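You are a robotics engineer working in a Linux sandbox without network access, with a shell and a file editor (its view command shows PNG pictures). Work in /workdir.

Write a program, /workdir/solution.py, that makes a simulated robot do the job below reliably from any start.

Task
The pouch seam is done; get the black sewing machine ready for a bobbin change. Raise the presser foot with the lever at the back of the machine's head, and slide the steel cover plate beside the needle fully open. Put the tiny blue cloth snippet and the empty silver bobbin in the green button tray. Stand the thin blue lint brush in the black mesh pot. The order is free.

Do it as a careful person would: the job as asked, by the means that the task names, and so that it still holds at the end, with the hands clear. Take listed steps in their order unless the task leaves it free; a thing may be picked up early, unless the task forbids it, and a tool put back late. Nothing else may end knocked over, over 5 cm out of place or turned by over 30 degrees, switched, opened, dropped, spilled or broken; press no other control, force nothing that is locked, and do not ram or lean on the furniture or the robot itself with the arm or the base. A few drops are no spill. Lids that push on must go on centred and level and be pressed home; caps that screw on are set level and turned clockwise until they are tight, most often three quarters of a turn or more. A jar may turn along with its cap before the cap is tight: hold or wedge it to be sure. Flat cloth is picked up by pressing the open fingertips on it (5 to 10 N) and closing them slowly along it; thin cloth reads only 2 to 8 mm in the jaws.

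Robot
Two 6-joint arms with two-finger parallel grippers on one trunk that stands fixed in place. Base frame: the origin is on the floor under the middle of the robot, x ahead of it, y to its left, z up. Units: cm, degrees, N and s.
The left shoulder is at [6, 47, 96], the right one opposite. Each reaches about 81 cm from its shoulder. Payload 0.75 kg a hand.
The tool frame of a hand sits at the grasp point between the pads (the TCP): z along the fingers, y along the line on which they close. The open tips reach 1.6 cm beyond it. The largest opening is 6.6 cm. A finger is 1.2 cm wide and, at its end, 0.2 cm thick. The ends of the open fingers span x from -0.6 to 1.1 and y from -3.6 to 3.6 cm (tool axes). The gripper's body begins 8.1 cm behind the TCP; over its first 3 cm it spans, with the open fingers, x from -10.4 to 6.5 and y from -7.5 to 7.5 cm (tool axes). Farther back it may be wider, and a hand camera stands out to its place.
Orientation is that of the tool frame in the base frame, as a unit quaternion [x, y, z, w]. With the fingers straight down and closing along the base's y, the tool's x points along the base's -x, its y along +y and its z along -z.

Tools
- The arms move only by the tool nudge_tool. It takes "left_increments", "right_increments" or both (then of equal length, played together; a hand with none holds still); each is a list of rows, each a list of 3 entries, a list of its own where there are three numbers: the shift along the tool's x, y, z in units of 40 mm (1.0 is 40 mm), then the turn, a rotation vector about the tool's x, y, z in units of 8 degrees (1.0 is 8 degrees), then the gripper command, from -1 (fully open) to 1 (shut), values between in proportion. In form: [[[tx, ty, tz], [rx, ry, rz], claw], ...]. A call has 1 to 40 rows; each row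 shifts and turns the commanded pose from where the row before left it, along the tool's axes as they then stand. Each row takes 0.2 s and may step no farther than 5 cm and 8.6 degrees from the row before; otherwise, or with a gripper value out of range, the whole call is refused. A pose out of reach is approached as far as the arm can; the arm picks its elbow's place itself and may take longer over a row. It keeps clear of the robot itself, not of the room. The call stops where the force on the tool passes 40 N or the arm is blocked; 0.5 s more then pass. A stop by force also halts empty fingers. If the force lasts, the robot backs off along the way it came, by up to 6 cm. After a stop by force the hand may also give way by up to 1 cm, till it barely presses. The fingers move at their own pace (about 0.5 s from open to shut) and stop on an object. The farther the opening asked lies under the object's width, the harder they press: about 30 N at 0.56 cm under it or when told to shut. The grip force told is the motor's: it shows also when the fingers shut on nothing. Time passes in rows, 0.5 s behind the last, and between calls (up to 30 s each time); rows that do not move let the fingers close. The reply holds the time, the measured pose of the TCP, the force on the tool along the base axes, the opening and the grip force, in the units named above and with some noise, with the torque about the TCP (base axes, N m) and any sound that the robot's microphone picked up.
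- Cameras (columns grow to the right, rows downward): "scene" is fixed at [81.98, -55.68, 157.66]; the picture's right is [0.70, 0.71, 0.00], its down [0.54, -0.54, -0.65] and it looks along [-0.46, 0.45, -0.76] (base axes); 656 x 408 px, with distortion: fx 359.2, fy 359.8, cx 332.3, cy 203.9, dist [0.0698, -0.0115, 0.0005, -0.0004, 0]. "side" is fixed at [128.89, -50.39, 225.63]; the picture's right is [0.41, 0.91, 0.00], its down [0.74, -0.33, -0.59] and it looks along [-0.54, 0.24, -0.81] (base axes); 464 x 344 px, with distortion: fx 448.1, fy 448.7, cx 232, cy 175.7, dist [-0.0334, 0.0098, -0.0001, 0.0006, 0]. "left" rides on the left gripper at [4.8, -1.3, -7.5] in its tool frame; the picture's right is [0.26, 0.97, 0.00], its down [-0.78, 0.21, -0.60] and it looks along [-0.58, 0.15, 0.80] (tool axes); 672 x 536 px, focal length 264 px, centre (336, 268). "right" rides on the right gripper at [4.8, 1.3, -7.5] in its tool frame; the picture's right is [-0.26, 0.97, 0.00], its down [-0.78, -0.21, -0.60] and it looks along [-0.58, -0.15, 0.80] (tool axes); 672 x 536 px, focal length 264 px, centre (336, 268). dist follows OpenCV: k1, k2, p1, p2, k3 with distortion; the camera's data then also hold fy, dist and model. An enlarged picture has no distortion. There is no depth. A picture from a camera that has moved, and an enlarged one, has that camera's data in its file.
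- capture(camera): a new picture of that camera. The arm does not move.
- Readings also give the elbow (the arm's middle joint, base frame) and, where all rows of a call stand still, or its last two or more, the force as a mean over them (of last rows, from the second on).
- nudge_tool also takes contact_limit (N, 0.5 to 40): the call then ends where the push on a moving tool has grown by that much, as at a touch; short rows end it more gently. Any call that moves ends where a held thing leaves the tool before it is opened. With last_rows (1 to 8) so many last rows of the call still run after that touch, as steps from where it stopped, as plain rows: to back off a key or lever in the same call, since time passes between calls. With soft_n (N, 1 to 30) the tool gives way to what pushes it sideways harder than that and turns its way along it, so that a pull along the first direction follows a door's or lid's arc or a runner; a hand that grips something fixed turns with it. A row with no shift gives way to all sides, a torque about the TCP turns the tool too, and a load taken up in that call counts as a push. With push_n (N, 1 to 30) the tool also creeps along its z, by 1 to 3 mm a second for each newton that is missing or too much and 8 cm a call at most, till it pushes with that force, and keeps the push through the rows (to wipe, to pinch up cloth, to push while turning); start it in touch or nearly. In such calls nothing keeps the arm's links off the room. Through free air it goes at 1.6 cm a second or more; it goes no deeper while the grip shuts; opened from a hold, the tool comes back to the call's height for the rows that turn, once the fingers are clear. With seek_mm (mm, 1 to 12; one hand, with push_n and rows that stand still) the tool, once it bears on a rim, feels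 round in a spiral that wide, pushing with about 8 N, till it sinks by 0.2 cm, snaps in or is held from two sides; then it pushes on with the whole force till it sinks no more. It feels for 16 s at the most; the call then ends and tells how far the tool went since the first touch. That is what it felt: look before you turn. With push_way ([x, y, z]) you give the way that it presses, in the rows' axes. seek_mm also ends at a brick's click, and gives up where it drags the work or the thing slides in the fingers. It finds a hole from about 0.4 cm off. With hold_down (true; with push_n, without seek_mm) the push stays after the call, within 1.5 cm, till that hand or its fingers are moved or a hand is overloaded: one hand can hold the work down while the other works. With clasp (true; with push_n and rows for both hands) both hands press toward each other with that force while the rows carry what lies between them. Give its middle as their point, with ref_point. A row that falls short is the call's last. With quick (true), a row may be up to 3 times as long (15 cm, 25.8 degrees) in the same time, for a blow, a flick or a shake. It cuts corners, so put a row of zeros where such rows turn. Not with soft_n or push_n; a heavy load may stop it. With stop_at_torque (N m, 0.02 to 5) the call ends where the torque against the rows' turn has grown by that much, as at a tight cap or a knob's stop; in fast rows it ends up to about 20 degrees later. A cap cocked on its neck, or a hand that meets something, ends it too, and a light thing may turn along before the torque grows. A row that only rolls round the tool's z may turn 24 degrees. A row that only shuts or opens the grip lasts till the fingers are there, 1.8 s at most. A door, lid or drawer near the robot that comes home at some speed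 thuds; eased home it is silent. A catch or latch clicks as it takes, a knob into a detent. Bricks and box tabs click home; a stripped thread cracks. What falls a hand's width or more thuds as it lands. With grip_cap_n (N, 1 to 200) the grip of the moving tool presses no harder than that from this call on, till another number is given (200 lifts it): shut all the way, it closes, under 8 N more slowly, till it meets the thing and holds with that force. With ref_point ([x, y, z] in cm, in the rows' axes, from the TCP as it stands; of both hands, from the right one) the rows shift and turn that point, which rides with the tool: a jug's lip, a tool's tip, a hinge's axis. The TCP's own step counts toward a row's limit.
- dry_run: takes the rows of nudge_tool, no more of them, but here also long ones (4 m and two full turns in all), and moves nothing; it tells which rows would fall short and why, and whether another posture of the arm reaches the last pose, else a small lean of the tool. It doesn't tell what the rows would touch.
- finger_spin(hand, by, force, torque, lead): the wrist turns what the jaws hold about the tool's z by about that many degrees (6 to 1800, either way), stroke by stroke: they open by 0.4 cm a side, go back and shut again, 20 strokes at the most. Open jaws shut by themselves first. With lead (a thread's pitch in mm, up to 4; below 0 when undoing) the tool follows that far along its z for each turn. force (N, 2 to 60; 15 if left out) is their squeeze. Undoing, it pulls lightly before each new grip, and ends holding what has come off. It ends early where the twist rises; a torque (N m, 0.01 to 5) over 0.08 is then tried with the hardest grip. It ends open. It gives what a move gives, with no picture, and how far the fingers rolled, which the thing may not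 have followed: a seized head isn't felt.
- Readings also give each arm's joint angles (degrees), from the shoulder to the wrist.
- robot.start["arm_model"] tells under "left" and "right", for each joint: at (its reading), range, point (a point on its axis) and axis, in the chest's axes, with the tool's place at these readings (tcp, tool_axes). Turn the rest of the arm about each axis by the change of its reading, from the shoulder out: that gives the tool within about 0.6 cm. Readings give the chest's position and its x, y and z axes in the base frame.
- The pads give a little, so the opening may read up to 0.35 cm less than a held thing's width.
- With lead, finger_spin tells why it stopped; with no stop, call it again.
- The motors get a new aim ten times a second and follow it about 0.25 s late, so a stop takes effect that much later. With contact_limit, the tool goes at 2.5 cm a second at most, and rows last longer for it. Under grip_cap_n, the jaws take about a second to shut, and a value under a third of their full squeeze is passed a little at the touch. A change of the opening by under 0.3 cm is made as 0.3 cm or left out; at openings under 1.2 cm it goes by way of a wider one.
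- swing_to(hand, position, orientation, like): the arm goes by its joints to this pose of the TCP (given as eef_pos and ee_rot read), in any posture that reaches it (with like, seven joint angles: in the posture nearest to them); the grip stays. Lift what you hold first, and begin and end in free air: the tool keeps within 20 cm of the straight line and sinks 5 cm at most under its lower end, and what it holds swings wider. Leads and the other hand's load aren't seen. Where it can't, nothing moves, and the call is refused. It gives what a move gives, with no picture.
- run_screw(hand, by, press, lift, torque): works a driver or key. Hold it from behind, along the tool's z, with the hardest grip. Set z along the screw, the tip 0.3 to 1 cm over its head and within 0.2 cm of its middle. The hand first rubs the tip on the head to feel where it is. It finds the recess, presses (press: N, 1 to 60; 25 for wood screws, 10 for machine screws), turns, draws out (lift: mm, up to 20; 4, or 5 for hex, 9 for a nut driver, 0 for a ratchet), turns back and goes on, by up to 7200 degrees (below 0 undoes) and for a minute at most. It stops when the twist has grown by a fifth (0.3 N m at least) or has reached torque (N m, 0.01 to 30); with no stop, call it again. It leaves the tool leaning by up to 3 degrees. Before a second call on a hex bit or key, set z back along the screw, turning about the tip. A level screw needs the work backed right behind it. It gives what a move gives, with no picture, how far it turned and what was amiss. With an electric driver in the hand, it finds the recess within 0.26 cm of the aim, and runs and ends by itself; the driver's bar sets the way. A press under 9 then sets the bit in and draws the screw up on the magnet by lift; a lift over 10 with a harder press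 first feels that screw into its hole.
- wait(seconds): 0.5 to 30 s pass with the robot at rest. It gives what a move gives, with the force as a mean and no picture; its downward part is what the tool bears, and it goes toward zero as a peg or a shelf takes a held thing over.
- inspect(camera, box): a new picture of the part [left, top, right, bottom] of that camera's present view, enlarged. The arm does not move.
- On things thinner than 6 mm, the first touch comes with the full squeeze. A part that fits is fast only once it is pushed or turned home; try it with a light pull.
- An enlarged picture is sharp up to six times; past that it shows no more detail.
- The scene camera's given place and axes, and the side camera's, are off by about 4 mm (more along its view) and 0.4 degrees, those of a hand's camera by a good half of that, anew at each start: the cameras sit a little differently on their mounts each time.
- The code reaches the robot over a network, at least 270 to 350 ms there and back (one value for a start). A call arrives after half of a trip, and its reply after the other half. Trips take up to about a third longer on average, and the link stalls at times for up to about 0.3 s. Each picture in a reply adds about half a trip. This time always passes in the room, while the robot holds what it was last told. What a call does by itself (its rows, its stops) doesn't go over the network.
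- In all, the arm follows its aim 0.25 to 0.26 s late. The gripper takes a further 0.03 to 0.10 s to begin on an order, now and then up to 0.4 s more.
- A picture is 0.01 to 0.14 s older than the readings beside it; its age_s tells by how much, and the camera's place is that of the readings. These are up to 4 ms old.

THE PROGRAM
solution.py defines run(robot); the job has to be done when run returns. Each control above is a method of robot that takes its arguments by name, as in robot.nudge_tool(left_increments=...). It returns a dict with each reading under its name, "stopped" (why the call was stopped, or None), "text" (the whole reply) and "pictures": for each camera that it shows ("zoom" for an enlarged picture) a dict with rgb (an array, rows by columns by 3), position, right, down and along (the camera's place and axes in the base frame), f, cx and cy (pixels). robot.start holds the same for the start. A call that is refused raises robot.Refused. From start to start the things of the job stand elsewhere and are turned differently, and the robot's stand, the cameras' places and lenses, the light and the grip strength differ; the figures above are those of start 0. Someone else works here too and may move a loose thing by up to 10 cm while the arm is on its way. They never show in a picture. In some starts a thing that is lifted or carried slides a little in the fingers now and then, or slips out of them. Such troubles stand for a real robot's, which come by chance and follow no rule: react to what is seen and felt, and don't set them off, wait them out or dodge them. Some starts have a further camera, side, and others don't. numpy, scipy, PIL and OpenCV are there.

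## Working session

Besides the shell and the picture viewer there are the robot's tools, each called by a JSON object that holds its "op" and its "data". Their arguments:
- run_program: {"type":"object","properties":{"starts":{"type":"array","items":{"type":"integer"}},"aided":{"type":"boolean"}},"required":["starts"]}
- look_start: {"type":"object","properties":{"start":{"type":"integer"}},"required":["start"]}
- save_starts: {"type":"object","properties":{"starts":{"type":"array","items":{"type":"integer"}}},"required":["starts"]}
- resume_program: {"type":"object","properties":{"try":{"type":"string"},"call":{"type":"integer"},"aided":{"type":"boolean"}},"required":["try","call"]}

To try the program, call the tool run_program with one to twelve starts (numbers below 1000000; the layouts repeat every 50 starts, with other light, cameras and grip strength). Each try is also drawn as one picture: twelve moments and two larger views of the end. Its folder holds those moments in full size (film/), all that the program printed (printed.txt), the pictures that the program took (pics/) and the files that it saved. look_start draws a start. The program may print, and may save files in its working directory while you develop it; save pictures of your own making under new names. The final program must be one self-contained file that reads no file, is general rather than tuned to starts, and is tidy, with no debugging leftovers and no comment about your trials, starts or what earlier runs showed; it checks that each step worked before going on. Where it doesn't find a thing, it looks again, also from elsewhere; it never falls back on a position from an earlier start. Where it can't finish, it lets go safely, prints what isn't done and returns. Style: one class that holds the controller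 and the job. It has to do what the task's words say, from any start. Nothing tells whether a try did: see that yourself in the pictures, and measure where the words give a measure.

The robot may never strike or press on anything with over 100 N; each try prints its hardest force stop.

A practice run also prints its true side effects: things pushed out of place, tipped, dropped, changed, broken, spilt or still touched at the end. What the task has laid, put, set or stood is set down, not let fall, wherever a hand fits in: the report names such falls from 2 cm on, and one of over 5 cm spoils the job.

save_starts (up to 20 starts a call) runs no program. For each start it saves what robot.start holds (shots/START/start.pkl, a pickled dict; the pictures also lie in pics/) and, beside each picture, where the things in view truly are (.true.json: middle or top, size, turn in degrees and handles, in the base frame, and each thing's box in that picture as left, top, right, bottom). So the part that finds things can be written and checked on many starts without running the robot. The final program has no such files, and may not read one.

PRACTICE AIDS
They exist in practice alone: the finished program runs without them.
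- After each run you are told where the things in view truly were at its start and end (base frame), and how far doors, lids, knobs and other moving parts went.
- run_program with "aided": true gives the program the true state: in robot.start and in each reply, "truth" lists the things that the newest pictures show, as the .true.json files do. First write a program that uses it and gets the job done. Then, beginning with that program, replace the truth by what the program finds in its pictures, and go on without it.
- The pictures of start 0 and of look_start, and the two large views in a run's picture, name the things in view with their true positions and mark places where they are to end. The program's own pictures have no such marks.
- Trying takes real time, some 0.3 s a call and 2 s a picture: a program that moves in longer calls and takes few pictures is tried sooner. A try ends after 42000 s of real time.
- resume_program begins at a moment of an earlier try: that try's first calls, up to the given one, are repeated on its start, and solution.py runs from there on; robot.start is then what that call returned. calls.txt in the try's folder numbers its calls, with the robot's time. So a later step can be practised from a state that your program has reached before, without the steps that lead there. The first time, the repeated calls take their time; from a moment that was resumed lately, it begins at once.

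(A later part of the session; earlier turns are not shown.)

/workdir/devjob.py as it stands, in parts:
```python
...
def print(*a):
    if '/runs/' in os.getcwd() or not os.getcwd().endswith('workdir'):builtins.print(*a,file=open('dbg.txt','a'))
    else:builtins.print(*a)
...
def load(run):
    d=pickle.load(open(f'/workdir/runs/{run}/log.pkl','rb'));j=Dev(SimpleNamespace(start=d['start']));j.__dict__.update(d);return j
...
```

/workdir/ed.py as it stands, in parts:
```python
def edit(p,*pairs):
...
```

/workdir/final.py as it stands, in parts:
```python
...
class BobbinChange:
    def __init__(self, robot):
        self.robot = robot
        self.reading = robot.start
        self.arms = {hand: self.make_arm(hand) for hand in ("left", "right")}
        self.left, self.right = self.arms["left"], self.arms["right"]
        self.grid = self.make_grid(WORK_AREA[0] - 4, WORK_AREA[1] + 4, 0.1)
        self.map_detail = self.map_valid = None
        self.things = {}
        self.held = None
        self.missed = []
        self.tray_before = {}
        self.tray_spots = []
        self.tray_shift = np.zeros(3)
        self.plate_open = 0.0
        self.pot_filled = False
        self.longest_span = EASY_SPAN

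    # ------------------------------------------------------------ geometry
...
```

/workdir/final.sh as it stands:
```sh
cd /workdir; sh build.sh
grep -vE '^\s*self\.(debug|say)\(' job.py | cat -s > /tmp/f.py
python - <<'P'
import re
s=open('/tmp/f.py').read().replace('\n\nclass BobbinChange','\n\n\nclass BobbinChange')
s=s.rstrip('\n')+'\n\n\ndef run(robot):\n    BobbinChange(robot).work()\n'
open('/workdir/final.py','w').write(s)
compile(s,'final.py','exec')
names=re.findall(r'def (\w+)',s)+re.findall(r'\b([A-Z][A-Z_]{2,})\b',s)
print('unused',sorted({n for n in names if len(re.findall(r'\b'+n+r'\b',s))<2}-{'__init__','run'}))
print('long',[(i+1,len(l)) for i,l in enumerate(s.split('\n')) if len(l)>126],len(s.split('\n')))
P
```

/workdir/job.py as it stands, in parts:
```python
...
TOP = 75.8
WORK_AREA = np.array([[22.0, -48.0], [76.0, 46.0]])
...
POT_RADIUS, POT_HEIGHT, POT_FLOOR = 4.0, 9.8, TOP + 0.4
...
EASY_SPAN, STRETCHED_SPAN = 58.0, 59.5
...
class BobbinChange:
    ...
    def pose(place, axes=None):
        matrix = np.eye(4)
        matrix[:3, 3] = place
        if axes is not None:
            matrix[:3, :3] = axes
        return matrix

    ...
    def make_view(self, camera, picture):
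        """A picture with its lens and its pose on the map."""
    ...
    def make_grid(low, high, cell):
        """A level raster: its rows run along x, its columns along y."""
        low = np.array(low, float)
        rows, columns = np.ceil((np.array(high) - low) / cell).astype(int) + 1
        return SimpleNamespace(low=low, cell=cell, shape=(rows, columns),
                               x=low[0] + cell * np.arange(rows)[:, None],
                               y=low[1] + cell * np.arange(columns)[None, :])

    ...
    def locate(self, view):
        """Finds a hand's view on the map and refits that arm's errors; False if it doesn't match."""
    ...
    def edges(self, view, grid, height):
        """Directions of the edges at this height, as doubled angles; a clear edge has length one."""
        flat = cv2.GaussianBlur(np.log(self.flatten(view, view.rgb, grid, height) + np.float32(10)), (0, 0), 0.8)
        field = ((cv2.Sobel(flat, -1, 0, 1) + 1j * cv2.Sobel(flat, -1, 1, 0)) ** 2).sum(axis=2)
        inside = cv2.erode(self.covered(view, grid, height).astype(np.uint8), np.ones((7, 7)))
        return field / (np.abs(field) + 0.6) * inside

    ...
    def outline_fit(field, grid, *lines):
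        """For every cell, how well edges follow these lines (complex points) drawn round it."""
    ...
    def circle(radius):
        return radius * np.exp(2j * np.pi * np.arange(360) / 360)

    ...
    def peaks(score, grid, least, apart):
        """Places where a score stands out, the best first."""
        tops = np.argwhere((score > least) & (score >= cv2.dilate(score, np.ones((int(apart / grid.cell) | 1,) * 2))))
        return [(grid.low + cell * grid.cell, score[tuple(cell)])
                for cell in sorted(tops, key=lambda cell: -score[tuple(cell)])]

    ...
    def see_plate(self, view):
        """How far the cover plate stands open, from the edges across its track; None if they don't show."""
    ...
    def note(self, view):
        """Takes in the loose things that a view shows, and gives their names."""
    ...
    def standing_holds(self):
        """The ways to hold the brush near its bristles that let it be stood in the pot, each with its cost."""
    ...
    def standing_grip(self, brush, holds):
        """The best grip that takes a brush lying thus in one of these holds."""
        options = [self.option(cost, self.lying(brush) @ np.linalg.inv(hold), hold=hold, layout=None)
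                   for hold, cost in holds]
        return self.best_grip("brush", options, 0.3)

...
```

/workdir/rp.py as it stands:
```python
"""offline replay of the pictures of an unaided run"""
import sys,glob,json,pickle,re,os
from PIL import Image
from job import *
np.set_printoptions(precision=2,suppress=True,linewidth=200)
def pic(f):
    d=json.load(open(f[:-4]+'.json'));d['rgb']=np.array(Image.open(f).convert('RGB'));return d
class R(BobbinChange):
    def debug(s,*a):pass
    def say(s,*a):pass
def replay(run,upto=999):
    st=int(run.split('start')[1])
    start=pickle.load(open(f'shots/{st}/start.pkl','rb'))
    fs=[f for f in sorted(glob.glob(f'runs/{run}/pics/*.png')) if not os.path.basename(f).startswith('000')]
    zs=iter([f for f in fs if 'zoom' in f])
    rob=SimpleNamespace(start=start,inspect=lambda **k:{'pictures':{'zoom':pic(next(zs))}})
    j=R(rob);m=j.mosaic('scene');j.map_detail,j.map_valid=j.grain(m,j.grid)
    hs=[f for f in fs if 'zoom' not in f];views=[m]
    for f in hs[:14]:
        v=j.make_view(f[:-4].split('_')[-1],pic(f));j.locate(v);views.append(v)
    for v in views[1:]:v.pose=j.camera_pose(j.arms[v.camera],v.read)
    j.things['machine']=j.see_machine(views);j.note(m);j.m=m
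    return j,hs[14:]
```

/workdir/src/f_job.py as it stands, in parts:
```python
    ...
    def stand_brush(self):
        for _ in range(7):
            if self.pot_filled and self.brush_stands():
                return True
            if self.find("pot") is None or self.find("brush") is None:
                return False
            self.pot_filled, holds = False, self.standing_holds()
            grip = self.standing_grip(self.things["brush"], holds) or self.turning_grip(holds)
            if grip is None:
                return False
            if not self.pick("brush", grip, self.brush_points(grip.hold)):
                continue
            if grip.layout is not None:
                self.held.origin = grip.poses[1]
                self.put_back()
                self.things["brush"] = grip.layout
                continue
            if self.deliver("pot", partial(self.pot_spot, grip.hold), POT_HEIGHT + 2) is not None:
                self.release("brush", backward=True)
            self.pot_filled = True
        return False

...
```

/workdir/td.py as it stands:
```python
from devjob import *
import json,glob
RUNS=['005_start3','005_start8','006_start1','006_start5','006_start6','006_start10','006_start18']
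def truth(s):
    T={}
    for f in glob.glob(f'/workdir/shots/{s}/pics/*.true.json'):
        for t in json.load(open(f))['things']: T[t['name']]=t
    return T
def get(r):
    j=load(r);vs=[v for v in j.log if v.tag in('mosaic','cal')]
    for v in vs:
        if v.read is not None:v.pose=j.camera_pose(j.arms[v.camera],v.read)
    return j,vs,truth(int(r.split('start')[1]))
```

```bash
cd /workdir
cat > t42.py <<'E'
from td import *
j=load('044_start42');j.things['brush']=SimpleNamespace(place=np.array([38.2,-4.4]),yaw=110.);j.longest_span=EASY_SPAN;j.held=None
for f in (True,False):
    j.pot_filled=f;h=j.standing_holds();print(f,len(h),j.standing_grip(j.things['brush'],h) is not None)
E
python t42.py
cat > t43.py <<'E'
import rp,sys,numpy as np
from job import *
run,a,b=sys.argv[1],int(sys.argv[2]),int(sys.argv[3])
j,rest=rp.replay(run)
print({k:(t.place,round(t.yaw)) for k,t in j.things.items()})
g=j.make_grid(WORK_AREA[0],[WORK_AREA[1,0],j.things['machine'].place[1]+9],0.1)
for f in rest:
    n=int(f.split('/')[-1][:3])
    if a<=n<=b:
        v=j.make_view(f[:-4].split('_')[-1],rp.pic(f));ok=j.locate(v)
        if len(sys.argv)>4:print(n,ok,j.see_plate(v));continue
        rim=j.outline_fit(j.edges(v,g,TOP+POT_HEIGHT),g,j.circle(POT_RADIUS),j.circle(POT_RADIUS-.3));foot=j.outline_fit(j.edges(v,g,TOP+.3),g,j.circle(POT_RADIUS))
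        s=j.note(v);print(n,ok,v.pose[:3,3],{k:j.things[k].place for k in s if k in j.things and k in('pot','brush')},[(p,round(float(s),2)) for p,s in j.peaks((rim+foot)/2,g,.2,4)[:2]])
E
python t43.py 043_start48 213 266; python t43.py 042_start38 118 183 plate; ls runs/043_start48/pics | grep png | sed -n '/^21[0-9]/,/^266/p' | tr '\n' ' '
```

```text
True 0 False
False 12 True
{'machine': (array([39.4, 15.3]), 0), 'tray': (array([44.22, -1.59]), 27), 'pot': (array([ 41.4, -33. ]), 0), 'brush': (array([ 46.12, -18.11]), 233), 'snippet': (array([36.7, -3.2]), 90), 'bobbin': (array([59.1, -4.3]), 0)}
213 True [ 35.97 -10.43  95.94] {} []
228 True [ 26.63 -30.84 101.69] {'brush': array([ 46.3, -17.9]), 'pot': array([ 42.1, -33. ])} [(array([ 42.1, -33. ]), 0.55), (array([ 51.6, -31.9]), 0.2)]
230 True [ 30.94 -39.93  97.68] {'brush': array([ 46.43, -17.72]), 'pot': array([ 42. , -32.7])} [(array([ 42. , -32.7]), 0.49)]
244 True [ 26.82 -30.97 101.36] {'brush': array([ 46.33, -17.89]), 'pot': array([ 42.1, -33. ])} [(array([ 42.1, -33. ]), 0.57)]
246 True [ 38.84 -36.01 101.5 ] {} [(array([ 41.8, -32.8]), 0.26)]
248 True [ 42.87 -24.74 101.45] {} [(array([47.8, -0.8]), 0.21)]
252 True [ 26.61 -17.44 101.47] {'brush': array([ 46.22, -17.95]), 'pot': array([ 41.7, -32.8])} [(array([ 41.7, -32.8]), 0.57)]
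254 True [ 29.29 -11.85 101.78] {} []
256 True [ 42.13 -12.16 101.46] {} [(array([45.9,  3.6]), 0.23)]
258 True [ 40.12 -13.65 101.13] {'pot': array([ 41.7, -32.8])} [(array([ 41.7, -32.8]), 0.57)]
261 True [ 44.12 -35.38 101.59] {'brush': array([ 46.24, -17.98])} [(array([ 41.6, -32.8]), 0.26), (array([43.9,  0. ]), 0.24)]
263 True [ 32.18 -35.52 103.8 ] {'brush': array([ 46.16, -18.12]), 'pot': array([ 41.9, -32.8])} [(array([ 41.9, -32.8]), 0.61)]
265 True [ 37.68 -22.87  97.55] {'brush': array([ 46.24, -17.98])} []
{'machine': (array([44.9,  9.5]), 0), 'tray': (array([51.33, -3.22]), 0), 'pot': (array([ 58.2, -31.5]), 0), 'brush': (array([ 44.94, -20.75]), 32), 'snippet': (array([42.27, -8.84]), 92), 'wound bobbin': (array([ 39. , -33.5]), 0), 'bobbin': (array([ 64.8, -13.9]), 0)}
118 True 2.8551739220589725
141 True 5.059050237416855
163 True 4.5835403710034655
183 True 5.085438381664268
213_right.png 216_zoom.png 217_zoom.png 218_zoom.png 219_zoom.png 220_zoom.png 221_zoom.png 222_zoom.png 223_zoom.png 224_zoom.png 228_right.png 230_right.png 233_zoom.png 234_zoom.png 235_zoom.png 236_zoom.png 237_zoom.png 238_zoom.png 240_zoom.png 241_zoom.png 242_zoom.png 244_right.png 246_right.png 248_right.png 252_right.png 254_right.png 256_right.png 258_right.png 261_right.png 263_right.png 265_right.png 267_zoom.png 268_right.png 270_zoom.png 271_right.png 281_zoom.png 282_right.png 284_zoom.png 285_right.png 292_right.png 295_zoom.png 296_zoom.png 297_zoom.png 298_zoom.png 299_zoom.png 300_zoom.png 301_zoom.png 302_zoom.png 303_zoom.png 304_zoom.png 
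```

```bash
cd /workdir && python - <<'E'
from ed import edit
edit('f_job.py',('''            self.pot_filled, holds = False, self.standing_holds()
''','''            self.pot_filled = False
            holds = self.standing_holds()
'''))
E
sh final.sh; sed -n 304,330p final.py; cat src/d_plan.py; grep -nE "^\s+self\.[a-z_]+, [a-z_.]+ = |^\s+[a-z_.]+, self\.[a-z_]+ = " final.py
```

```text
unused ['CHAIN_APPROX_NONE', 'INTER_NEAREST', 'MORPH_CLOSE', 'MORPH_ELLIPSE', 'MORPH_OPEN', 'RETR_EXTERNAL', 'TM_CCORR_NORMED', 'WARP_INVERSE_MAP']
long [] 1632

    def swing(self, arm, *poses):
        """Moves through poses on the map, evenly in the joints."""
        here, postures = self.joints(arm, self.read_pose(arm)), []
        for goal in (self.motor_joints(arm, pose) for pose in poses):
            way = np.linalg.norm(self.links(arm, goal)[2][:3, 3] - self.links(arm, here)[2][:3, 3])
            count = max(1, math.ceil(np.abs(goal - here).max() / 6), math.ceil(way / 3))
            postures += list(np.linspace(here, goal, count + 1)[1:])
            here = goal
        return self.follow(arm, postures)

    def jaws(self, arm, *openings, **options):
        """Takes the fingers through these openings, a row for each, and gives the width that they end at."""
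        arm.opening = openings[-1]
        self.send(arm, [[[0, 0, 0], [0, 0, 0], self.claw(opening)] for opening in openings], **options)
        return self.width(arm)

    # ------------------------------------------------------------ pictures

    def stated_pose(self, picture):
        left, _, right = np.linalg.svd(np.array([picture["right"], picture["down"], picture["along"]]).T)
        return self.pose(picture["position"], left @ right)

    def camera_pose(self, arm, read, errors=None):
        errors = arm.errors if errors is None else errors
        return self.true_pose(arm, read, errors) @ arm.mount @ self.small_pose(errors[9:15])


    # ------------------------------------------------------------ planning

    def hand_points(self, arm, opening):
        """Points that fill the hand's shape, in its tool frame."""
        half, cube = opening / 2, arm.mount[1, 3]
        parts = [((-8.1, -3.4, 3.4, -7.8, 7.8), (-12, -3.4, 3.4, -7.8, 7.8)),
                 ((-12, -3.6, 3.6, -3.6, 3.6), (-23, -3.6, 3.6, -3.6, 3.6)),
                 ((-8, -10.6, -5, -2.6, 2.6), (-14.5, -10.6, -5, -2.6, 2.6)),
                 ((-7.1, 4.2, 6, cube - 1, cube + 1), (-9, 4.2, 6.6, cube - 1, cube + 1))]
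        for side in (1, -1):
            cuts = [(z, low, high, side * half, side * (half + thick))
                    for z, low, high, thick in ((1.6, -0.45, 0.9, 0.25), (-4, -2.5, 2.9, 2.6), (-8, -3, 3, 4))]
            parts += zip(cuts, cuts[1:])
        points = []
        for front, back in parts:
            for z, x0, x1, y0, y1 in np.linspace(front, back, 8 if front[0] > 0 else 4):
                spacing = 1.0 if z > -8.5 else 2.4
                points += itertools.product(np.linspace(x0, x1, 2 + int((x1 - x0) / spacing)),
                                            np.linspace(y0, y1, 2 + int(abs(y1 - y0) / spacing)), [z])
        return np.array(points)

    def solids(self, but=()):
        """What stands about, as upright shapes: frame, half sides, rounding, top, and whether hollow."""
        solids = [(np.eye(4), (20, 62), 0, 83.5, False), (self.pose([0, -82, 0]), (200, 20), 0, 300, False)]
        for name, thing in self.things.items():
            if name not in but:
                shapes = SHAPES["filled pot" if name == "pot" and self.pot_filled else name]
                solids += [(self.frame(thing) @ self.pose([*middle, 0]), *shape) for middle, *shape in shapes]
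        return solids

    def clearance(self, pose, points, solids):
        """The least distance of a hand's points from the solids and, but for the fingertips, from the table."""
        places = self.carry(pose, points)
        least = places[points[:, 2] < -2, 2].min(initial=np.inf) - TOP
        for frame, half, rounding, top, hollow in solids:
            beyond = np.abs((places[:, :2] - frame[:2, 3]) @ frame[:2, :2]) - half
            aside = np.hypot(*np.maximum(beyond, 0).T) + np.minimum(beyond.max(axis=1), 0) - rounding
            if hollow:
                aside = np.abs(aside + 0.15) - 0.15
            above = places[:, 2] - top
            gaps = np.hypot(np.maximum(aside, 0), np.maximum(above, 0)) + np.minimum(np.maximum(aside, above), 0)
            least = min(least, gaps.min())
        return least

    def strain(self, arm, *poses):
        """How awkward these poses are for the arm; endless if one can't be held well."""
        worst = 0.0
        for pose in poses:
            span = np.linalg.norm(pose[:3, 3] - arm.palm * pose[:3, 2] - arm.shoulder)
            if not 21 < span < self.longest_span:
                return math.inf
            joints = self.motor_joints(arm, pose)
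            room = np.minimum(joints - arm.limits[:, 0], arm.limits[:, 1] - joints).min()
            if min(room - 5, joints[4] - 16, 140 - abs(joints[3])) < 0:
                return math.inf
            worst = max(worst, max(0, span - 53) ** 2 / 16 + max(0, 1 - room / 20) + max(0, 2 - joints[4] / 15)
                        + (joints[3] / 140) ** 2 / 2 + (joints[5] / 175) ** 2 / 4)
        return worst

    @staticmethod
    def option(cost, pose, *further, **details):
        """A way to do something: its cost, its tool pose, and the further poses that it takes."""
        return SimpleNamespace(cost=cost, pose=pose, poses=[pose, *further], **details)

    def best(self, arm, options, points, solids, least, ample=2.0):
        """The cheapest option that the arm holds well with room to spare; None if there is none."""
        for option in options:
            option.cost += self.strain(arm, *option.poses, self.shifted(option.pose, [0, 0, 3]))
        choice, lowest = None, math.inf
        for option in sorted(options, key=lambda option: option.cost):
            if option.cost >= lowest:
                break
            option.room = min(self.clearance(pose, points, solids) for pose in option.poses)
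            option.cost += 2.5 * max(0, ample - option.room) ** 2
            if option.room >= least and option.cost < lowest:
                choice, lowest = option, option.cost
        return choice

    def crossing(self, arm, start, goal):
        """Poses from one to another, evenly in the joints and in height."""
        first, last = self.motor_joints(arm, start), self.motor_joints(arm, goal)
        count = 1 + int(max(np.abs(last - first).max() / 6, np.linalg.norm(goal[:3, 3] - start[:3, 3]) / 2))
        path = []
        for share in np.linspace(0, 1, count + 1):
            pose = self.true_pose(arm, self.links(arm, first + share * (last - first))[2])
            pose[2, 3] = start[2, 3] + share * (goal[2, 3] - start[2, 3])
            path.append(pose)
        return path[:-1] + [goal]

    def route(self, arm, start, goal, points, solids):
        """The lowest way up, across and down that keeps well clear of everything."""
        def raised(pose):
            lifts = [self.shifted(pose, [0, 0, lift]) for lift in (0, 1.5, 3, 5, 8, 12, 17, 24)]
            return [lifted for lifted in lifts if self.clearance(lifted, points, solids) > 2]

        def within(pose):
            return np.linalg.norm(pose[:3, 3] - arm.palm * pose[:3, 2] - arm.shoulder) < self.longest_span + 1

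        ends = [(first, last) for first in filter(within, raised(start)) for last in filter(within, raised(goal))]
        ends.sort(key=lambda pair: pair[0][2, 3] + pair[1][2, 3] + abs(pair[0][2, 3] - pair[1][2, 3]) / 4)
        for first, last in ends:
            path = self.crossing(arm, first, last)
            if all(within(pose) and self.clearance(pose, points, solids) > 1.8 for pose in path):
                return path
        return None

    def outline(self, arm, opening):
        """Points of a hand and of what it holds."""
        points = self.hand_points(arm, opening)
        return points if self.held is None or arm is self.left else np.r_[points, self.held.points]

    def travel(self, arm, goal):
        """Brings the hand to a pose by a way that keeps clear of everything; False if it didn't get there."""
        points, start = self.outline(arm, max(arm.opening, self.width(arm))), self.where(arm)
        solids = [solid for solid in self.solids() + [(np.eye(4), (200, 200), 0, TOP, False)]
                  if self.clearance(self.shifted(start, [0, 0, 40]), points, [solid]) > 2]
        paths = [self.route(arm, start, goal, points, solids)]
        if paths[0] is None:
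            way = self.stance(*WAYPOINT[arm.name])
            paths = [self.route(arm, *leg, points, solids) for leg in ((start, way), (way, goal))]
        if any(path is None for path in paths):
            return False
        for path in paths:
            if not (self.settle(arm, path[0], within=0.5, step=2.0, tries=3)
                    and self.glide(arm, *path[1:], step=3.5 if self.held is None else 2.0)):
                return False
        arrived = self.settle(arm, goal, within=0.5, step=1.5, tries=3)
        arm.excess[:] = 0
        return arrived

    def stance(self, place, *angles):
        return self.pose(place, self.pointing(*angles))

    def bearing(self, arm, place):
        return self.heading(np.subtract(place[:2], arm.shoulder[:2]))
97:        self.left, self.right = self.arms["left"], self.arms["right"]
1034:        self.map_detail, self.map_valid = self.grain(views[0], self.grid)
1327:        arm, self.held = self.right, None
```

```bash
cd /workdir && tail -8 final.py; ls runs | sed 's/.*start//' | sort -n | uniq | tr '\n' ' '
```

```text
            self.longest_span = STRETCHED_SPAN
        for arm in self.arms.values():
            self.attempt(self.park, arm)
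        print("Not done: " + "; ".join(STEPS[name] for name in undone) if undone else "All done.")


def run(robot):
    BobbinChange(robot).work()
0 1 2 3 4 5 6 7 8 9 10 11 12 13 14 15 16 17 18 19 20 21 22 23 24 25 26 27 28 29 30 31 32 33 34 35 36 37 38 39 40 41 42 43 44 45 46 47 48 49 50 51 53 55 56 58 60 62 64 66 68 73 101 103 110 114 115 116 118 123 153 164 203 206 208 218 219 261 266 268 
```

```bash
cd /workdir && cp final.py solution.py && cp final.py final_v4.py && diff final_v3.py final_v4.py
```

```text
1576c1576,1577
<             self.pot_filled, holds = False, self.standing_holds()
---
>             self.pot_filled = False
>             holds = self.standing_holds()
```

{"op": "run_program", "data": {"starts": [342,346,332,348,338,323]}}

```text
start 342: the program ran to its end; ended at 434 s after 218 calls; force stops 0; side effects: none; picture: runs/046_start342/film.png
truly, at the start (base frame, cm): presser foot lever middle [39.9, 25.3, 83.9], turned to -0.0 degrees (shut 0.0, open 80.0); slide plate middle [45.0, 20.6, 75.9], slid to 0.0 (shut 0.0, open 5.2); cloth snippet middle [42.2, 2.1, 76.0], its own corners [[42.8, 1.3, 75.8], [42.5, 3.4, 75.8], [41.7, 3.5, 76.0], [41.8, 1.0, 76.2]], 100% lying open; button tray middle [54.9, -4.8, 77.1], turned 33.0 degrees; empty bobbin middle [61.3, -17.1, 76.4], turned -166.0 degrees; lint brush middle [39.7, -8.4, 76.2], turned 112.0 degrees; pen pot middle [46.9, -25.6, 80.7], turned 59.0 degrees; foot pressure screw middle [43.2, 25.4, 95.6], turned to 0.0 degrees (shut -180.0, open 180.0); thread take-up lever middle [45.0, 23.7, 92.0], slid to -0.0 (shut -3.5, open 1.2); thread tension dial middle [43.1, 22.8, 86.1], turned to 0.0 degrees (shut -120.0, open 120.0); needle bar middle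 [44.6, 25.1, 86.5], slid to 0.77 (shut -0.3, open 2.9); presser foot middle [43.4, 25.0, 81.6], slid to -0.0 (shut 0.0, open 1.0); table leaf middle [47.9, -10.1, 74.9], turned to -0.0 degrees (shut 0.0, open 119.0); navy thread spool middle [45.0, 46.8, 96.8], turned 90.0 degrees; button middle [51.0, -4.2, 76.4], turned -110.0 degrees; button middle [52.6, -7.0, 76.4], turned 139.0 degrees
truly, at the end (base frame, cm): presser foot lever middle [38.0, 25.3, 88.2], turned to 80.0 degrees (shut 0.0, open 80.0); slide plate middle [45.0, 15.4, 75.9], slid to 5.2 (shut 0.0, open 5.2); cloth snippet middle [55.4, -3.9, 76.9], its own corners [[55.6, -3.4, 76.9], [55.5, -3.6, 76.6], [55.9, -4.3, 77.0], [55.4, -4.1, 77.7]], 59% lying open; button tray middle [54.9, -4.8, 77.1], turned 33.0 degrees; empty bobbin middle [58.1, -4.0, 77.0], turned 170.0 degrees; lint brush middle [47.4, -26.5, 82.6], turned -71.0 degrees; pen pot middle [46.9, -25.6, 80.7], turned 59.0 degrees; hand crank middle [45.0, 64.8, 95.6], turned to -0.0 degrees (shut 0.0, open 360.0); bobbin winder lever middle [41.9, 51.2, 95.4], turned to 0.0 degrees (shut 0.0, open 50.0); hand wheel middle [45.0, 56.9, 90.3], turned to -0.0 degrees (shut 0.0, open 360.0); pink bobbin middle [39.0, -28.5, 76.4], turned 90.0 degrees; pink thread spool middle [34.5, 88.0, 77.9], turned 90.0 degrees; winder spindle middle [46.2, 50.8, 95.0], turned to 0.0 degrees (shut 0.0, open 360.0); navy thread spool middle [45.0, 46.8, 96.8], turned 90.0 degrees
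truly, parts that move: presser foot lever turns from 0 (shut) to 80 (open) degrees: -0 at the start, -0 to 80 on the way, 80 at the end; slide plate slides from 0 (shut) to 52 (open) mm: 0 at the start, 0 to 52 on the way, 52 at the end; foot pressure screw turns from -180 (shut) to 180 (open) degrees: 0 at the start, 0 to 0 on the way, 0 at the end; thread take-up lever slides from -35 (shut) to 12 (open) mm: -0 at the start, -0 to -0 on the way, -0 at the end; thread tension dial turns from -120 (shut) to 120 (open) degrees: 0 at the start, 0 to 0 on the way, 0 at the end; needle bar slides from -3 (shut) to 29 (open) mm: 7.7 at the start, 7.7 to 7.7 on the way, 7.7 at the end; presser foot slides from 0 (shut) to 10 (open) mm: -0 at the start, -0 to 8.3 on the way, 8.3 at the end; table leaf turns from 0 (shut) to 119 (open) degrees: -0 at the start, -0 to -0 on the way, -0 at the end
All done.

start 346: the program ran to its end; ended at 413 s after 201 calls; force stops 0; side effects: none; picture: runs/046_start346/film.png
truly, at the start (base frame, cm): presser foot lever middle [34.9, 20.3, 83.9], turned to -0.0 degrees (shut 0.0, open 80.0); slide plate middle [40.0, 15.6, 75.9], slid to 0.0 (shut 0.0, open 5.2); cloth snippet middle [37.2, -2.9, 76.0], its own corners [[37.8, -3.7, 75.8], [37.5, -1.6, 75.8], [36.7, -1.5, 76.0], [36.8, -4.0, 76.2]], 100% lying open; button tray middle [55.0, -8.2, 77.1], turned -138.0 degrees; empty bobbin middle [51.9, -22.9, 76.4], turned -81.0 degrees; lint brush middle [36.6, -19.0, 76.2], turned 0.0 degrees; pen pot middle [53.7, -31.2, 80.7], turned 74.0 degrees; foot pressure screw middle [38.2, 20.4, 95.6], turned to 0.0 degrees (shut -180.0, open 180.0); thread take-up lever middle [40.0, 18.7, 92.0], slid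 to -0.0 (shut -3.5, open 1.2); thread tension dial middle [38.1, 17.8, 86.1], turned to 0.0 degrees (shut -120.0, open 120.0); needle bar middle [39.6, 20.1, 86.5], slid to 0.77 (shut -0.3, open 2.9); presser foot middle [38.4, 20.0, 81.6], slid to -0.0 (shut 0.0, open 1.0); navy thread spool middle [40.0, 41.8, 96.8], turned 90.0 degrees; table leaf middle [42.9, -15.1, 74.9], turned to -0.0 degrees (shut 0.0, open 119.0); pink bobbin middle [34.0, -30.8, 76.4], turned 90.0 degrees; bobbin winder lever middle [36.9, 46.2, 95.4], turned to 0.0 degrees (shut 0.0, open 50.0)
truly, at the end (base frame, cm): presser foot lever middle [33.0, 20.3, 88.2], turned to 80.0 degrees (shut 0.0, open 80.0); slide plate middle [40.0, 10.6, 75.9], slid to 5.01 (shut 0.0, open 5.2); cloth snippet middle [55.2, -8.1, 77.0], its own corners [[55.8, -7.7, 77.7], [54.7, -7.8, 76.6], [53.9, -8.3, 76.7], [56.0, -7.8, 76.6]], 70% lying open; button tray middle [55.0, -8.2, 77.1], turned -139.0 degrees; empty bobbin middle [56.7, -6.5, 77.1], turned 18.0 degrees; lint brush middle [46.7, -31.8, 83.7], turned -159.0 degrees; pen pot middle [47.0, -31.4, 80.7], turned 74.0 degrees; hand crank middle [40.0, 59.8, 95.6], turned to -0.0 degrees (shut 0.0, open 360.0); bobbin winder lever middle [36.9, 46.2, 95.4], turned to 0.0 degrees (shut 0.0, open 50.0); pink thread spool middle [29.5, 83.0, 77.9], turned 90.0 degrees; hand wheel middle [40.0, 51.9, 90.3], turned to -0.0 degrees (shut 0.0, open 360.0); pink bobbin middle [34.0, -30.8, 76.4], turned 90.0 degrees; winder spindle middle [41.2, 45.8, 95.0], turned to 0.0 degrees (shut 0.0, open 360.0); black thread spool middle [27.9, 92.4, 77.9], turned 90.0 degrees; navy thread spool middle [40.0, 41.8, 96.8], turned 90.0 degrees; white thread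 spool middle [32.2, 89.4, 77.9], turned 90.0 degrees
truly, parts that move: presser foot lever turns from 0 (shut) to 80 (open) degrees: -0 at the start, -0 to 80 on the way, 80 at the end; slide plate slides from 0 (shut) to 52 (open) mm: 0 at the start, 0 to 52 on the way, 50.1 at the end; foot pressure screw turns from -180 (shut) to 180 (open) degrees: 0 at the start, 0 to 0 on the way, 0 at the end; thread take-up lever slides from -35 (shut) to 12 (open) mm: -0 at the start, -0 to -0 on the way, -0 at the end; thread tension dial turns from -120 (shut) to 120 (open) degrees: 0 at the start, 0 to 0 on the way, 0 at the end; needle bar slides from -3 (shut) to 29 (open) mm: 7.7 at the start, 7.7 to 7.7 on the way, 7.7 at the end; presser foot slides from 0 (shut) to 10 (open) mm: -0 at the start, -0 to 8.3 on the way, 8.3 at the end; table leaf turns from 0 (shut) to 119 (open) degrees: -0 at the start, -0 to -0 on the way, -0 at the end
All done.

start 332: the program ran to its end; ended at 514 s after 272 calls; force stops 0; side effects: none; picture: runs/046_start332/film.png
truly, at the start (base frame, cm): presser foot lever middle [34.9, 20.3, 83.9], turned to -0.0 degrees (shut 0.0, open 80.0); slide plate middle [40.0, 15.6, 75.9], slid to 0.0 (shut 0.0, open 5.2); cloth snippet middle [37.2, -2.9, 76.0], its own corners [[37.8, -3.7, 75.8], [37.5, -1.6, 75.8], [36.7, -1.5, 76.0], [36.8, -4.0, 76.2]], 100% lying open; button tray middle [44.2, 1.0, 77.1], turned 74.0 degrees; empty bobbin middle [59.7, -11.5, 76.4], turned -68.0 degrees; lint brush middle [37.9, -19.6, 76.2], turned 42.0 degrees; pen pot middle [55.0, -20.9, 80.7], turned 20.0 degrees; foot pressure screw middle [38.2, 20.4, 95.6], turned to 0.0 degrees (shut -180.0, open 180.0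); thread take-up lever middle [40.0, 18.7, 92.0], slid to -0.0 (shut -3.5, open 1.2); thread tension dial middle [38.1, 17.8, 86.1], turned to 0.0 degrees (shut -120.0, open 120.0); needle bar middle [39.6, 20.1, 86.5], slid to 0.77 (shut -0.3, open 2.9); navy thread spool middle [40.0, 41.8, 96.8], turned 90.0 degrees; presser foot middle [38.4, 20.0, 81.6], slid to -0.0 (shut 0.0, open 1.0); button middle [40.8, -1.0, 76.4], turned -69.0 degrees; button middle [43.8, -2.2, 76.4], turned -180.0 degrees; table leaf middle [42.9, -15.1, 74.9], turned to -0.0 degrees (shut 0.0, open 119.0)
truly, at the end (base frame, cm): presser foot lever middle [33.0, 20.3, 88.2], turned to 80.0 degrees (shut 0.0, open 80.0); slide plate middle [40.0, 10.4, 75.9], slid to 5.2 (shut 0.0, open 5.2); cloth snippet middle [44.8, 1.6, 76.8], its own corners [[45.1, 2.0, 77.0], [45.1, 1.6, 77.0], [44.2, 1.5, 77.2], [44.2, 2.1, 76.4]], 70% lying open; button tray middle [45.6, 0.7, 77.1], turned 71.0 degrees; empty bobbin middle [46.2, 3.5, 77.0], turned 43.0 degrees; lint brush middle [55.9, -21.6, 82.6], turned -25.0 degrees; pen pot middle [55.1, -20.9, 80.7], turned 20.0 degrees; hand crank middle [40.0, 59.8, 95.6], turned to -0.0 degrees (shut 0.0, open 360.0); bobbin winder lever middle [36.9, 46.2, 95.4], turned to 0.0 degrees (shut 0.0, open 50.0); pink thread spool middle [29.5, 83.0, 77.9], turned 90.0 degrees; hand wheel middle [40.0, 51.9, 90.3], turned to -0.0 degrees (shut 0.0, open 360.0); pink bobbin middle [34.0, -29.0, 76.4], turned 90.0 degrees; winder spindle middle [41.2, 45.8, 95.0], turned to 0.0 degrees (shut 0.0, open 360.0); black thread spool middle [27.9, 92.4, 77.9], turned 90.0 degrees; white thread spool middle [32.2, 89.4, 77.9], turned 90.0 degrees; navy thread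 spool middle [40.0, 41.8, 96.8], turned 90.0 degrees
truly, parts that move: presser foot lever turns from 0 (shut) to 80 (open) degrees: -0 at the start, -0 to 80 on the way, 80 at the end; slide plate slides from 0 (shut) to 52 (open) mm: 0 at the start, 0 to 52 on the way, 52 at the end; foot pressure screw turns from -180 (shut) to 180 (open) degrees: 0 at the start, 0 to 0 on the way, 0 at the end; thread take-up lever slides from -35 (shut) to 12 (open) mm: -0 at the start, -0 to -0 on the way, -0 at the end; thread tension dial turns from -120 (shut) to 120 (open) degrees: 0 at the start, 0 to 0 on the way, 0 at the end; needle bar slides from -3 (shut) to 29 (open) mm: 7.7 at the start, 7.7 to 7.7 on the way, 7.7 at the end; presser foot slides from 0 (shut) to 10 (open) mm: -0 at the start, -0 to 8.3 on the way, 8.3 at the end; table leaf turns from 0 (shut) to 119 (open) degrees: -0 at the start, -0 to -0 on the way, -0 at the end
All done.

start 348: the program ran to its end; ended at 409 s after 205 calls; force stops 0; side effects: none; picture: runs/046_start348/film.png
truly, at the start (base frame, cm): presser foot lever middle [34.9, 20.3, 83.9], turned to -0.0 degrees (shut 0.0, open 80.0); slide plate middle [40.0, 15.6, 75.9], slid to 0.0 (shut 0.0, open 5.2); cloth snippet middle [37.2, -2.9, 76.0], its own corners [[37.8, -3.7, 75.8], [37.5, -1.6, 75.8], [36.7, -1.5, 76.0], [36.8, -4.0, 76.2]], 100% lying open; button tray middle [44.8, -1.3, 77.1], turned 116.0 degrees; empty bobbin middle [59.7, -4.1, 76.4], turned -29.0 degrees; lint brush middle [46.7, -17.9, 76.2], turned -127.0 degrees; pen pot middle [42.2, -32.7, 80.7], turned 13.0 degrees; foot pressure screw middle [38.2, 20.4, 95.6], turned to 0.0 degrees (shut -180.0, open 180.0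); thread take-up lever middle [40.0, 18.7, 92.0], slid to -0.0 (shut -3.5, open 1.2); thread tension dial middle [38.1, 17.8, 86.1], turned to 0.0 degrees (shut -120.0, open 120.0); needle bar middle [39.6, 20.1, 86.5], slid to 0.77 (shut -0.3, open 2.9); presser foot middle [38.4, 20.0, 81.6], slid to -0.0 (shut 0.0, open 1.0); navy thread spool middle [40.0, 41.8, 96.8], turned 90.0 degrees; button middle [43.7, -5.1, 76.4], turned -27.0 degrees; button middle [43.2, -2.6, 76.4], turned 10.0 degrees; button middle [41.2, 0.3, 76.4], turned 47.0 degrees
truly, at the end (base frame, cm): presser foot lever middle [33.0, 20.3, 88.2], turned to 80.0 degrees (shut 0.0, open 80.0); slide plate middle [40.0, 10.4, 75.9], slid to 5.2 (shut 0.0, open 5.2); cloth snippet middle [44.9, -1.1, 76.8], its own corners [[45.4, -1.0, 77.1], [44.9, -0.3, 76.4], [44.1, -0.6, 76.2], [45.2, -1.9, 76.7]], 83% lying open; button tray middle [45.8, -0.8, 77.1], turned 115.0 degrees; empty bobbin middle [47.9, -0.2, 77.1], turned -40.0 degrees; lint brush middle [42.8, -33.5, 82.6], turned -63.0 degrees; pen pot middle [42.2, -32.7, 80.7], turned 13.0 degrees; hand crank middle [40.0, 59.8, 95.6], turned to -0.0 degrees (shut 0.0, open 360.0); bobbin winder lever middle [36.9, 46.2, 95.4], turned to 0.0 degrees (shut 0.0, open 50.0); pink thread spool middle [29.5, 83.0, 77.9], turned 90.0 degrees; hand wheel middle [40.0, 51.9, 90.3], turned to -0.0 degrees (shut 0.0, open 360.0); pink bobbin middle [34.0, -30.5, 76.4], turned 90.0 degrees; black thread spool middle [27.9, 92.4, 77.9], turned 90.0 degrees; winder spindle middle [41.2, 45.8, 95.0], turned to 0.0 degrees (shut 0.0, open 360.0); white thread spool middle [32.2, 89.4, 77.9], turned 90.0 degrees; navy thread spool middle [40.0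, 41.8, 96.8], turned 90.0 degrees
truly, parts that move: presser foot lever turns from 0 (shut) to 80 (open) degrees: -0 at the start, -0 to 80 on the way, 80 at the end; slide plate slides from 0 (shut) to 52 (open) mm: 0 at the start, 0 to 52 on the way, 52 at the end; foot pressure screw turns from -180 (shut) to 180 (open) degrees: 0 at the start, 0 to 0 on the way, 0 at the end; thread take-up lever slides from -35 (shut) to 12 (open) mm: -0 at the start, -0 to -0 on the way, -0 at the end; thread tension dial turns from -120 (shut) to 120 (open) degrees: 0 at the start, 0 to 0 on the way, 0 at the end; needle bar slides from -3 (shut) to 29 (open) mm: 7.7 at the start, 7.7 to 7.7 on the way, 7.7 at the end; presser foot slides from 0 (shut) to 10 (open) mm: -0 at the start, -0 to 8.3 on the way, 8.3 at the end; table leaf turns from 0 (shut) to 119 (open) degrees: -0 at the start, -0 to -0 on the way, -0 at the end
All done.

start 338: the program ran to its end; ended at 428 s after 232 calls; force stops 0; side effects: none; picture: runs/046_start338/film.png
truly, at the start (base frame, cm): presser foot lever middle [39.9, 15.3, 83.9], turned to -0.0 degrees (shut 0.0, open 80.0); slide plate middle [45.0, 10.6, 75.9], slid to 0.0 (shut 0.0, open 5.2); cloth snippet middle [42.2, -7.9, 76.0], its own corners [[42.8, -8.7, 75.8], [42.5, -6.6, 75.8], [41.7, -6.5, 76.0], [41.8, -9.0, 76.2]], 100% lying open; button tray middle [51.5, -2.3, 77.1], turned -178.0 degrees; empty bobbin middle [65.0, -13.0, 76.4], turned -7.0 degrees; lint brush middle [45.0, -19.9, 76.2], turned 32.0 degrees; pen pot middle [58.3, -30.8, 80.7], turned 100.0 degrees; foot pressure screw middle [43.2, 15.4, 95.6], turned to 0.0 degrees (shut -180.0, open 180.0); thread take-up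 lever middle [45.0, 13.7, 92.0], slid to -0.0 (shut -3.5, open 1.2); thread tension dial middle [43.1, 12.8, 86.1], turned to 0.0 degrees (shut -120.0, open 120.0); needle bar middle [44.6, 15.1, 86.5], slid to 0.77 (shut -0.3, open 2.9); presser foot middle [43.4, 15.0, 81.6], slid to -0.0 (shut 0.0, open 1.0); navy thread spool middle [45.0, 36.8, 96.8], turned 90.0 degrees; button middle [49.3, 0.5, 76.4], turned -109.0 degrees; bobbin winder lever middle [41.9, 41.2, 95.4], turned to 0.0 degrees (shut 0.0, open 50.0); pink bobbin middle [39.0, -32.8, 76.4], turned 90.0 degrees
truly, at the end (base frame, cm): presser foot lever middle [38.0, 15.3, 88.2], turned to 80.0 degrees (shut 0.0, open 80.0); slide plate middle [45.0, 5.4, 75.9], slid to 5.18 (shut 0.0, open 5.2); cloth snippet middle [51.6, -2.6, 76.7], its own corners [[52.0, -2.5, 77.1], [51.9, -2.0, 76.6], [51.2, -1.9, 76.3], [51.8, -3.1, 76.2]], 61% lying open; button tray middle [51.6, -2.6, 77.1], turned -177.0 degrees; empty bobbin middle [52.1, -0.5, 77.1], turned 8.0 degrees; lint brush middle [58.4, -29.8, 82.6], turned 81.0 degrees; pen pot middle [58.3, -30.8, 80.7], turned 100.0 degrees; hand crank middle [45.0, 54.8, 95.6], turned to -0.0 degrees (shut 0.0, open 360.0); pink bobbin middle [39.0, -32.8, 76.4], turned 90.0 degrees; white thread spool middle [37.2, 84.4, 77.9], turned 90.0 degrees
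truly, parts that move: presser foot lever turns from 0 (shut) to 80 (open) degrees: -0 at the start, -0 to 80 on the way, 80 at the end; slide plate slides from 0 (shut) to 52 (open) mm: 0 at the start, 0 to 52 on the way, 51.8 at the end; foot pressure screw turns from -180 (shut) to 180 (open) degrees: 0 at the start, 0 to 0 on the way, 0 at the end; thread take-up lever slides from -35 (shut) to 12 (open) mm: -0 at the start, -0 to -0 on the way, -0 at the end; thread tension dial turns from -120 (shut) to 120 (open) degrees: 0 at the start, 0 to 0 on the way, 0 at the end; needle bar slides from -3 (shut) to 29 (open) mm: 7.7 at the start, 7.7 to 7.7 on the way, 7.7 at the end; presser foot slides from 0 (shut) to 10 (open) mm: -0 at the start, -0 to 8.3 on the way, 8.3 at the end; bobbin winder lever turns from 0 (shut) to 50 (open) degrees: 0 at the start, 0 to 0 on the way, 0 at the end
All done.

start 323: the program ran to its end; ended at 553 s after 266 calls; force stops 0; side effects: none; picture: runs/046_start323/film.png
truly, at the start (base frame, cm): presser foot lever middle [34.9, 20.3, 83.9], turned to -0.0 degrees (shut 0.0, open 80.0); slide plate middle [40.0, 15.6, 75.9], slid to 0.0 (shut 0.0, open 5.2); cloth snippet middle [37.2, -2.9, 76.0], its own corners [[37.8, -3.7, 75.8], [37.5, -1.6, 75.8], [36.7, -1.5, 76.0], [36.8, -4.0, 76.2]], 100% lying open; button tray middle [42.8, -4.2, 77.1], turned 90.0 degrees; empty bobbin middle [53.2, -22.0, 76.4], turned 89.0 degrees; lint brush middle [34.9, -14.7, 76.2], turned -75.0 degrees; pen pot middle [56.3, -33.5, 80.7], turned -18.0 degrees; foot pressure screw middle [38.2, 20.4, 95.6], turned to 0.0 degrees (shut -180.0, open 180.0); thread take-up lever middle [40.0, 18.7, 92.0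], slid to -0.0 (shut -3.5, open 1.2); thread tension dial middle [38.1, 17.8, 86.1], turned to 0.0 degrees (shut -120.0, open 120.0); needle bar middle [39.6, 20.1, 86.5], slid to 0.77 (shut -0.3, open 2.9); presser foot middle [38.4, 20.0, 81.6], slid to -0.0 (shut 0.0, open 1.0); button middle [40.1, -7.1, 76.4], turned -53.0 degrees; button middle [40.8, -4.6, 76.4], turned -16.0 degrees; button middle [40.3, -1.2, 76.4], turned 21.0 degrees; button middle [43.3, -7.4, 76.4], turned -164.0 degrees
truly, at the end (base frame, cm): presser foot lever middle [33.0, 20.3, 88.2], turned to 80.0 degrees (shut 0.0, open 80.0); slide plate middle [40.0, 10.4, 75.9], slid to 5.2 (shut 0.0, open 5.2); cloth snippet middle [44.9, -3.9, 77.0], its own corners [[45.2, -3.5, 76.6], [45.2, -3.9, 76.7], [45.3, -3.8, 77.5], [44.5, -3.3, 77.4]], 54% lying open; button tray middle [44.8, -4.2, 77.1], turned 88.0 degrees; empty bobbin middle [44.6, -1.4, 77.1], turned -177.0 degrees; lint brush middle [56.4, -34.2, 83.7], turned 91.0 degrees; pen pot middle [56.3, -33.5, 80.7], turned -18.0 degrees; hand crank middle [40.0, 59.8, 95.6], turned to -0.0 degrees (shut 0.0, open 360.0); bobbin winder lever middle [36.9, 46.2, 95.4], turned to 0.0 degrees (shut 0.0, open 50.0); pink thread spool middle [29.5, 83.0, 77.9], turned 90.0 degrees; hand wheel middle [40.0, 51.9, 90.3], turned to -0.0 degrees (shut 0.0, open 360.0); pink bobbin middle [28.3, -25.0, 76.4], turned 90.0 degrees; black thread spool middle [27.9, 92.4, 77.9], turned 90.0 degrees; winder spindle middle [41.2, 45.8, 95.0], turned to 0.0 degrees (shut 0.0, open 360.0); white thread spool middle [32.2, 89.4, 77.9], turned 90.0 degrees
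truly, parts that move: presser foot lever turns from 0 (shut) to 80 (open) degrees: -0 at the start, -0 to 80 on the way, 80 at the end; slide plate slides from 0 (shut) to 52 (open) mm: 0 at the start, 0 to 52 on the way, 52 at the end; foot pressure screw turns from -180 (shut) to 180 (open) degrees: 0 at the start, 0 to 0 on the way, 0 at the end; thread take-up lever slides from -35 (shut) to 12 (open) mm: -0 at the start, -0 to -0 on the way, -0 at the end; thread tension dial turns from -120 (shut) to 120 (open) degrees: 0 at the start, 0 to 0 on the way, 0 at the end; needle bar slides from -3 (shut) to 29 (open) mm: 7.7 at the start, 7.7 to 7.7 on the way, 7.7 at the end; presser foot slides from 0 (shut) to 10 (open) mm: -0 at the start, -0 to 8.3 on the way, 8.3 at the end; hand crank turns from 0 (shut) to 360 (open) degrees: -0 at the start, -0 to -0 on the way, -0 at the end
All done.
```

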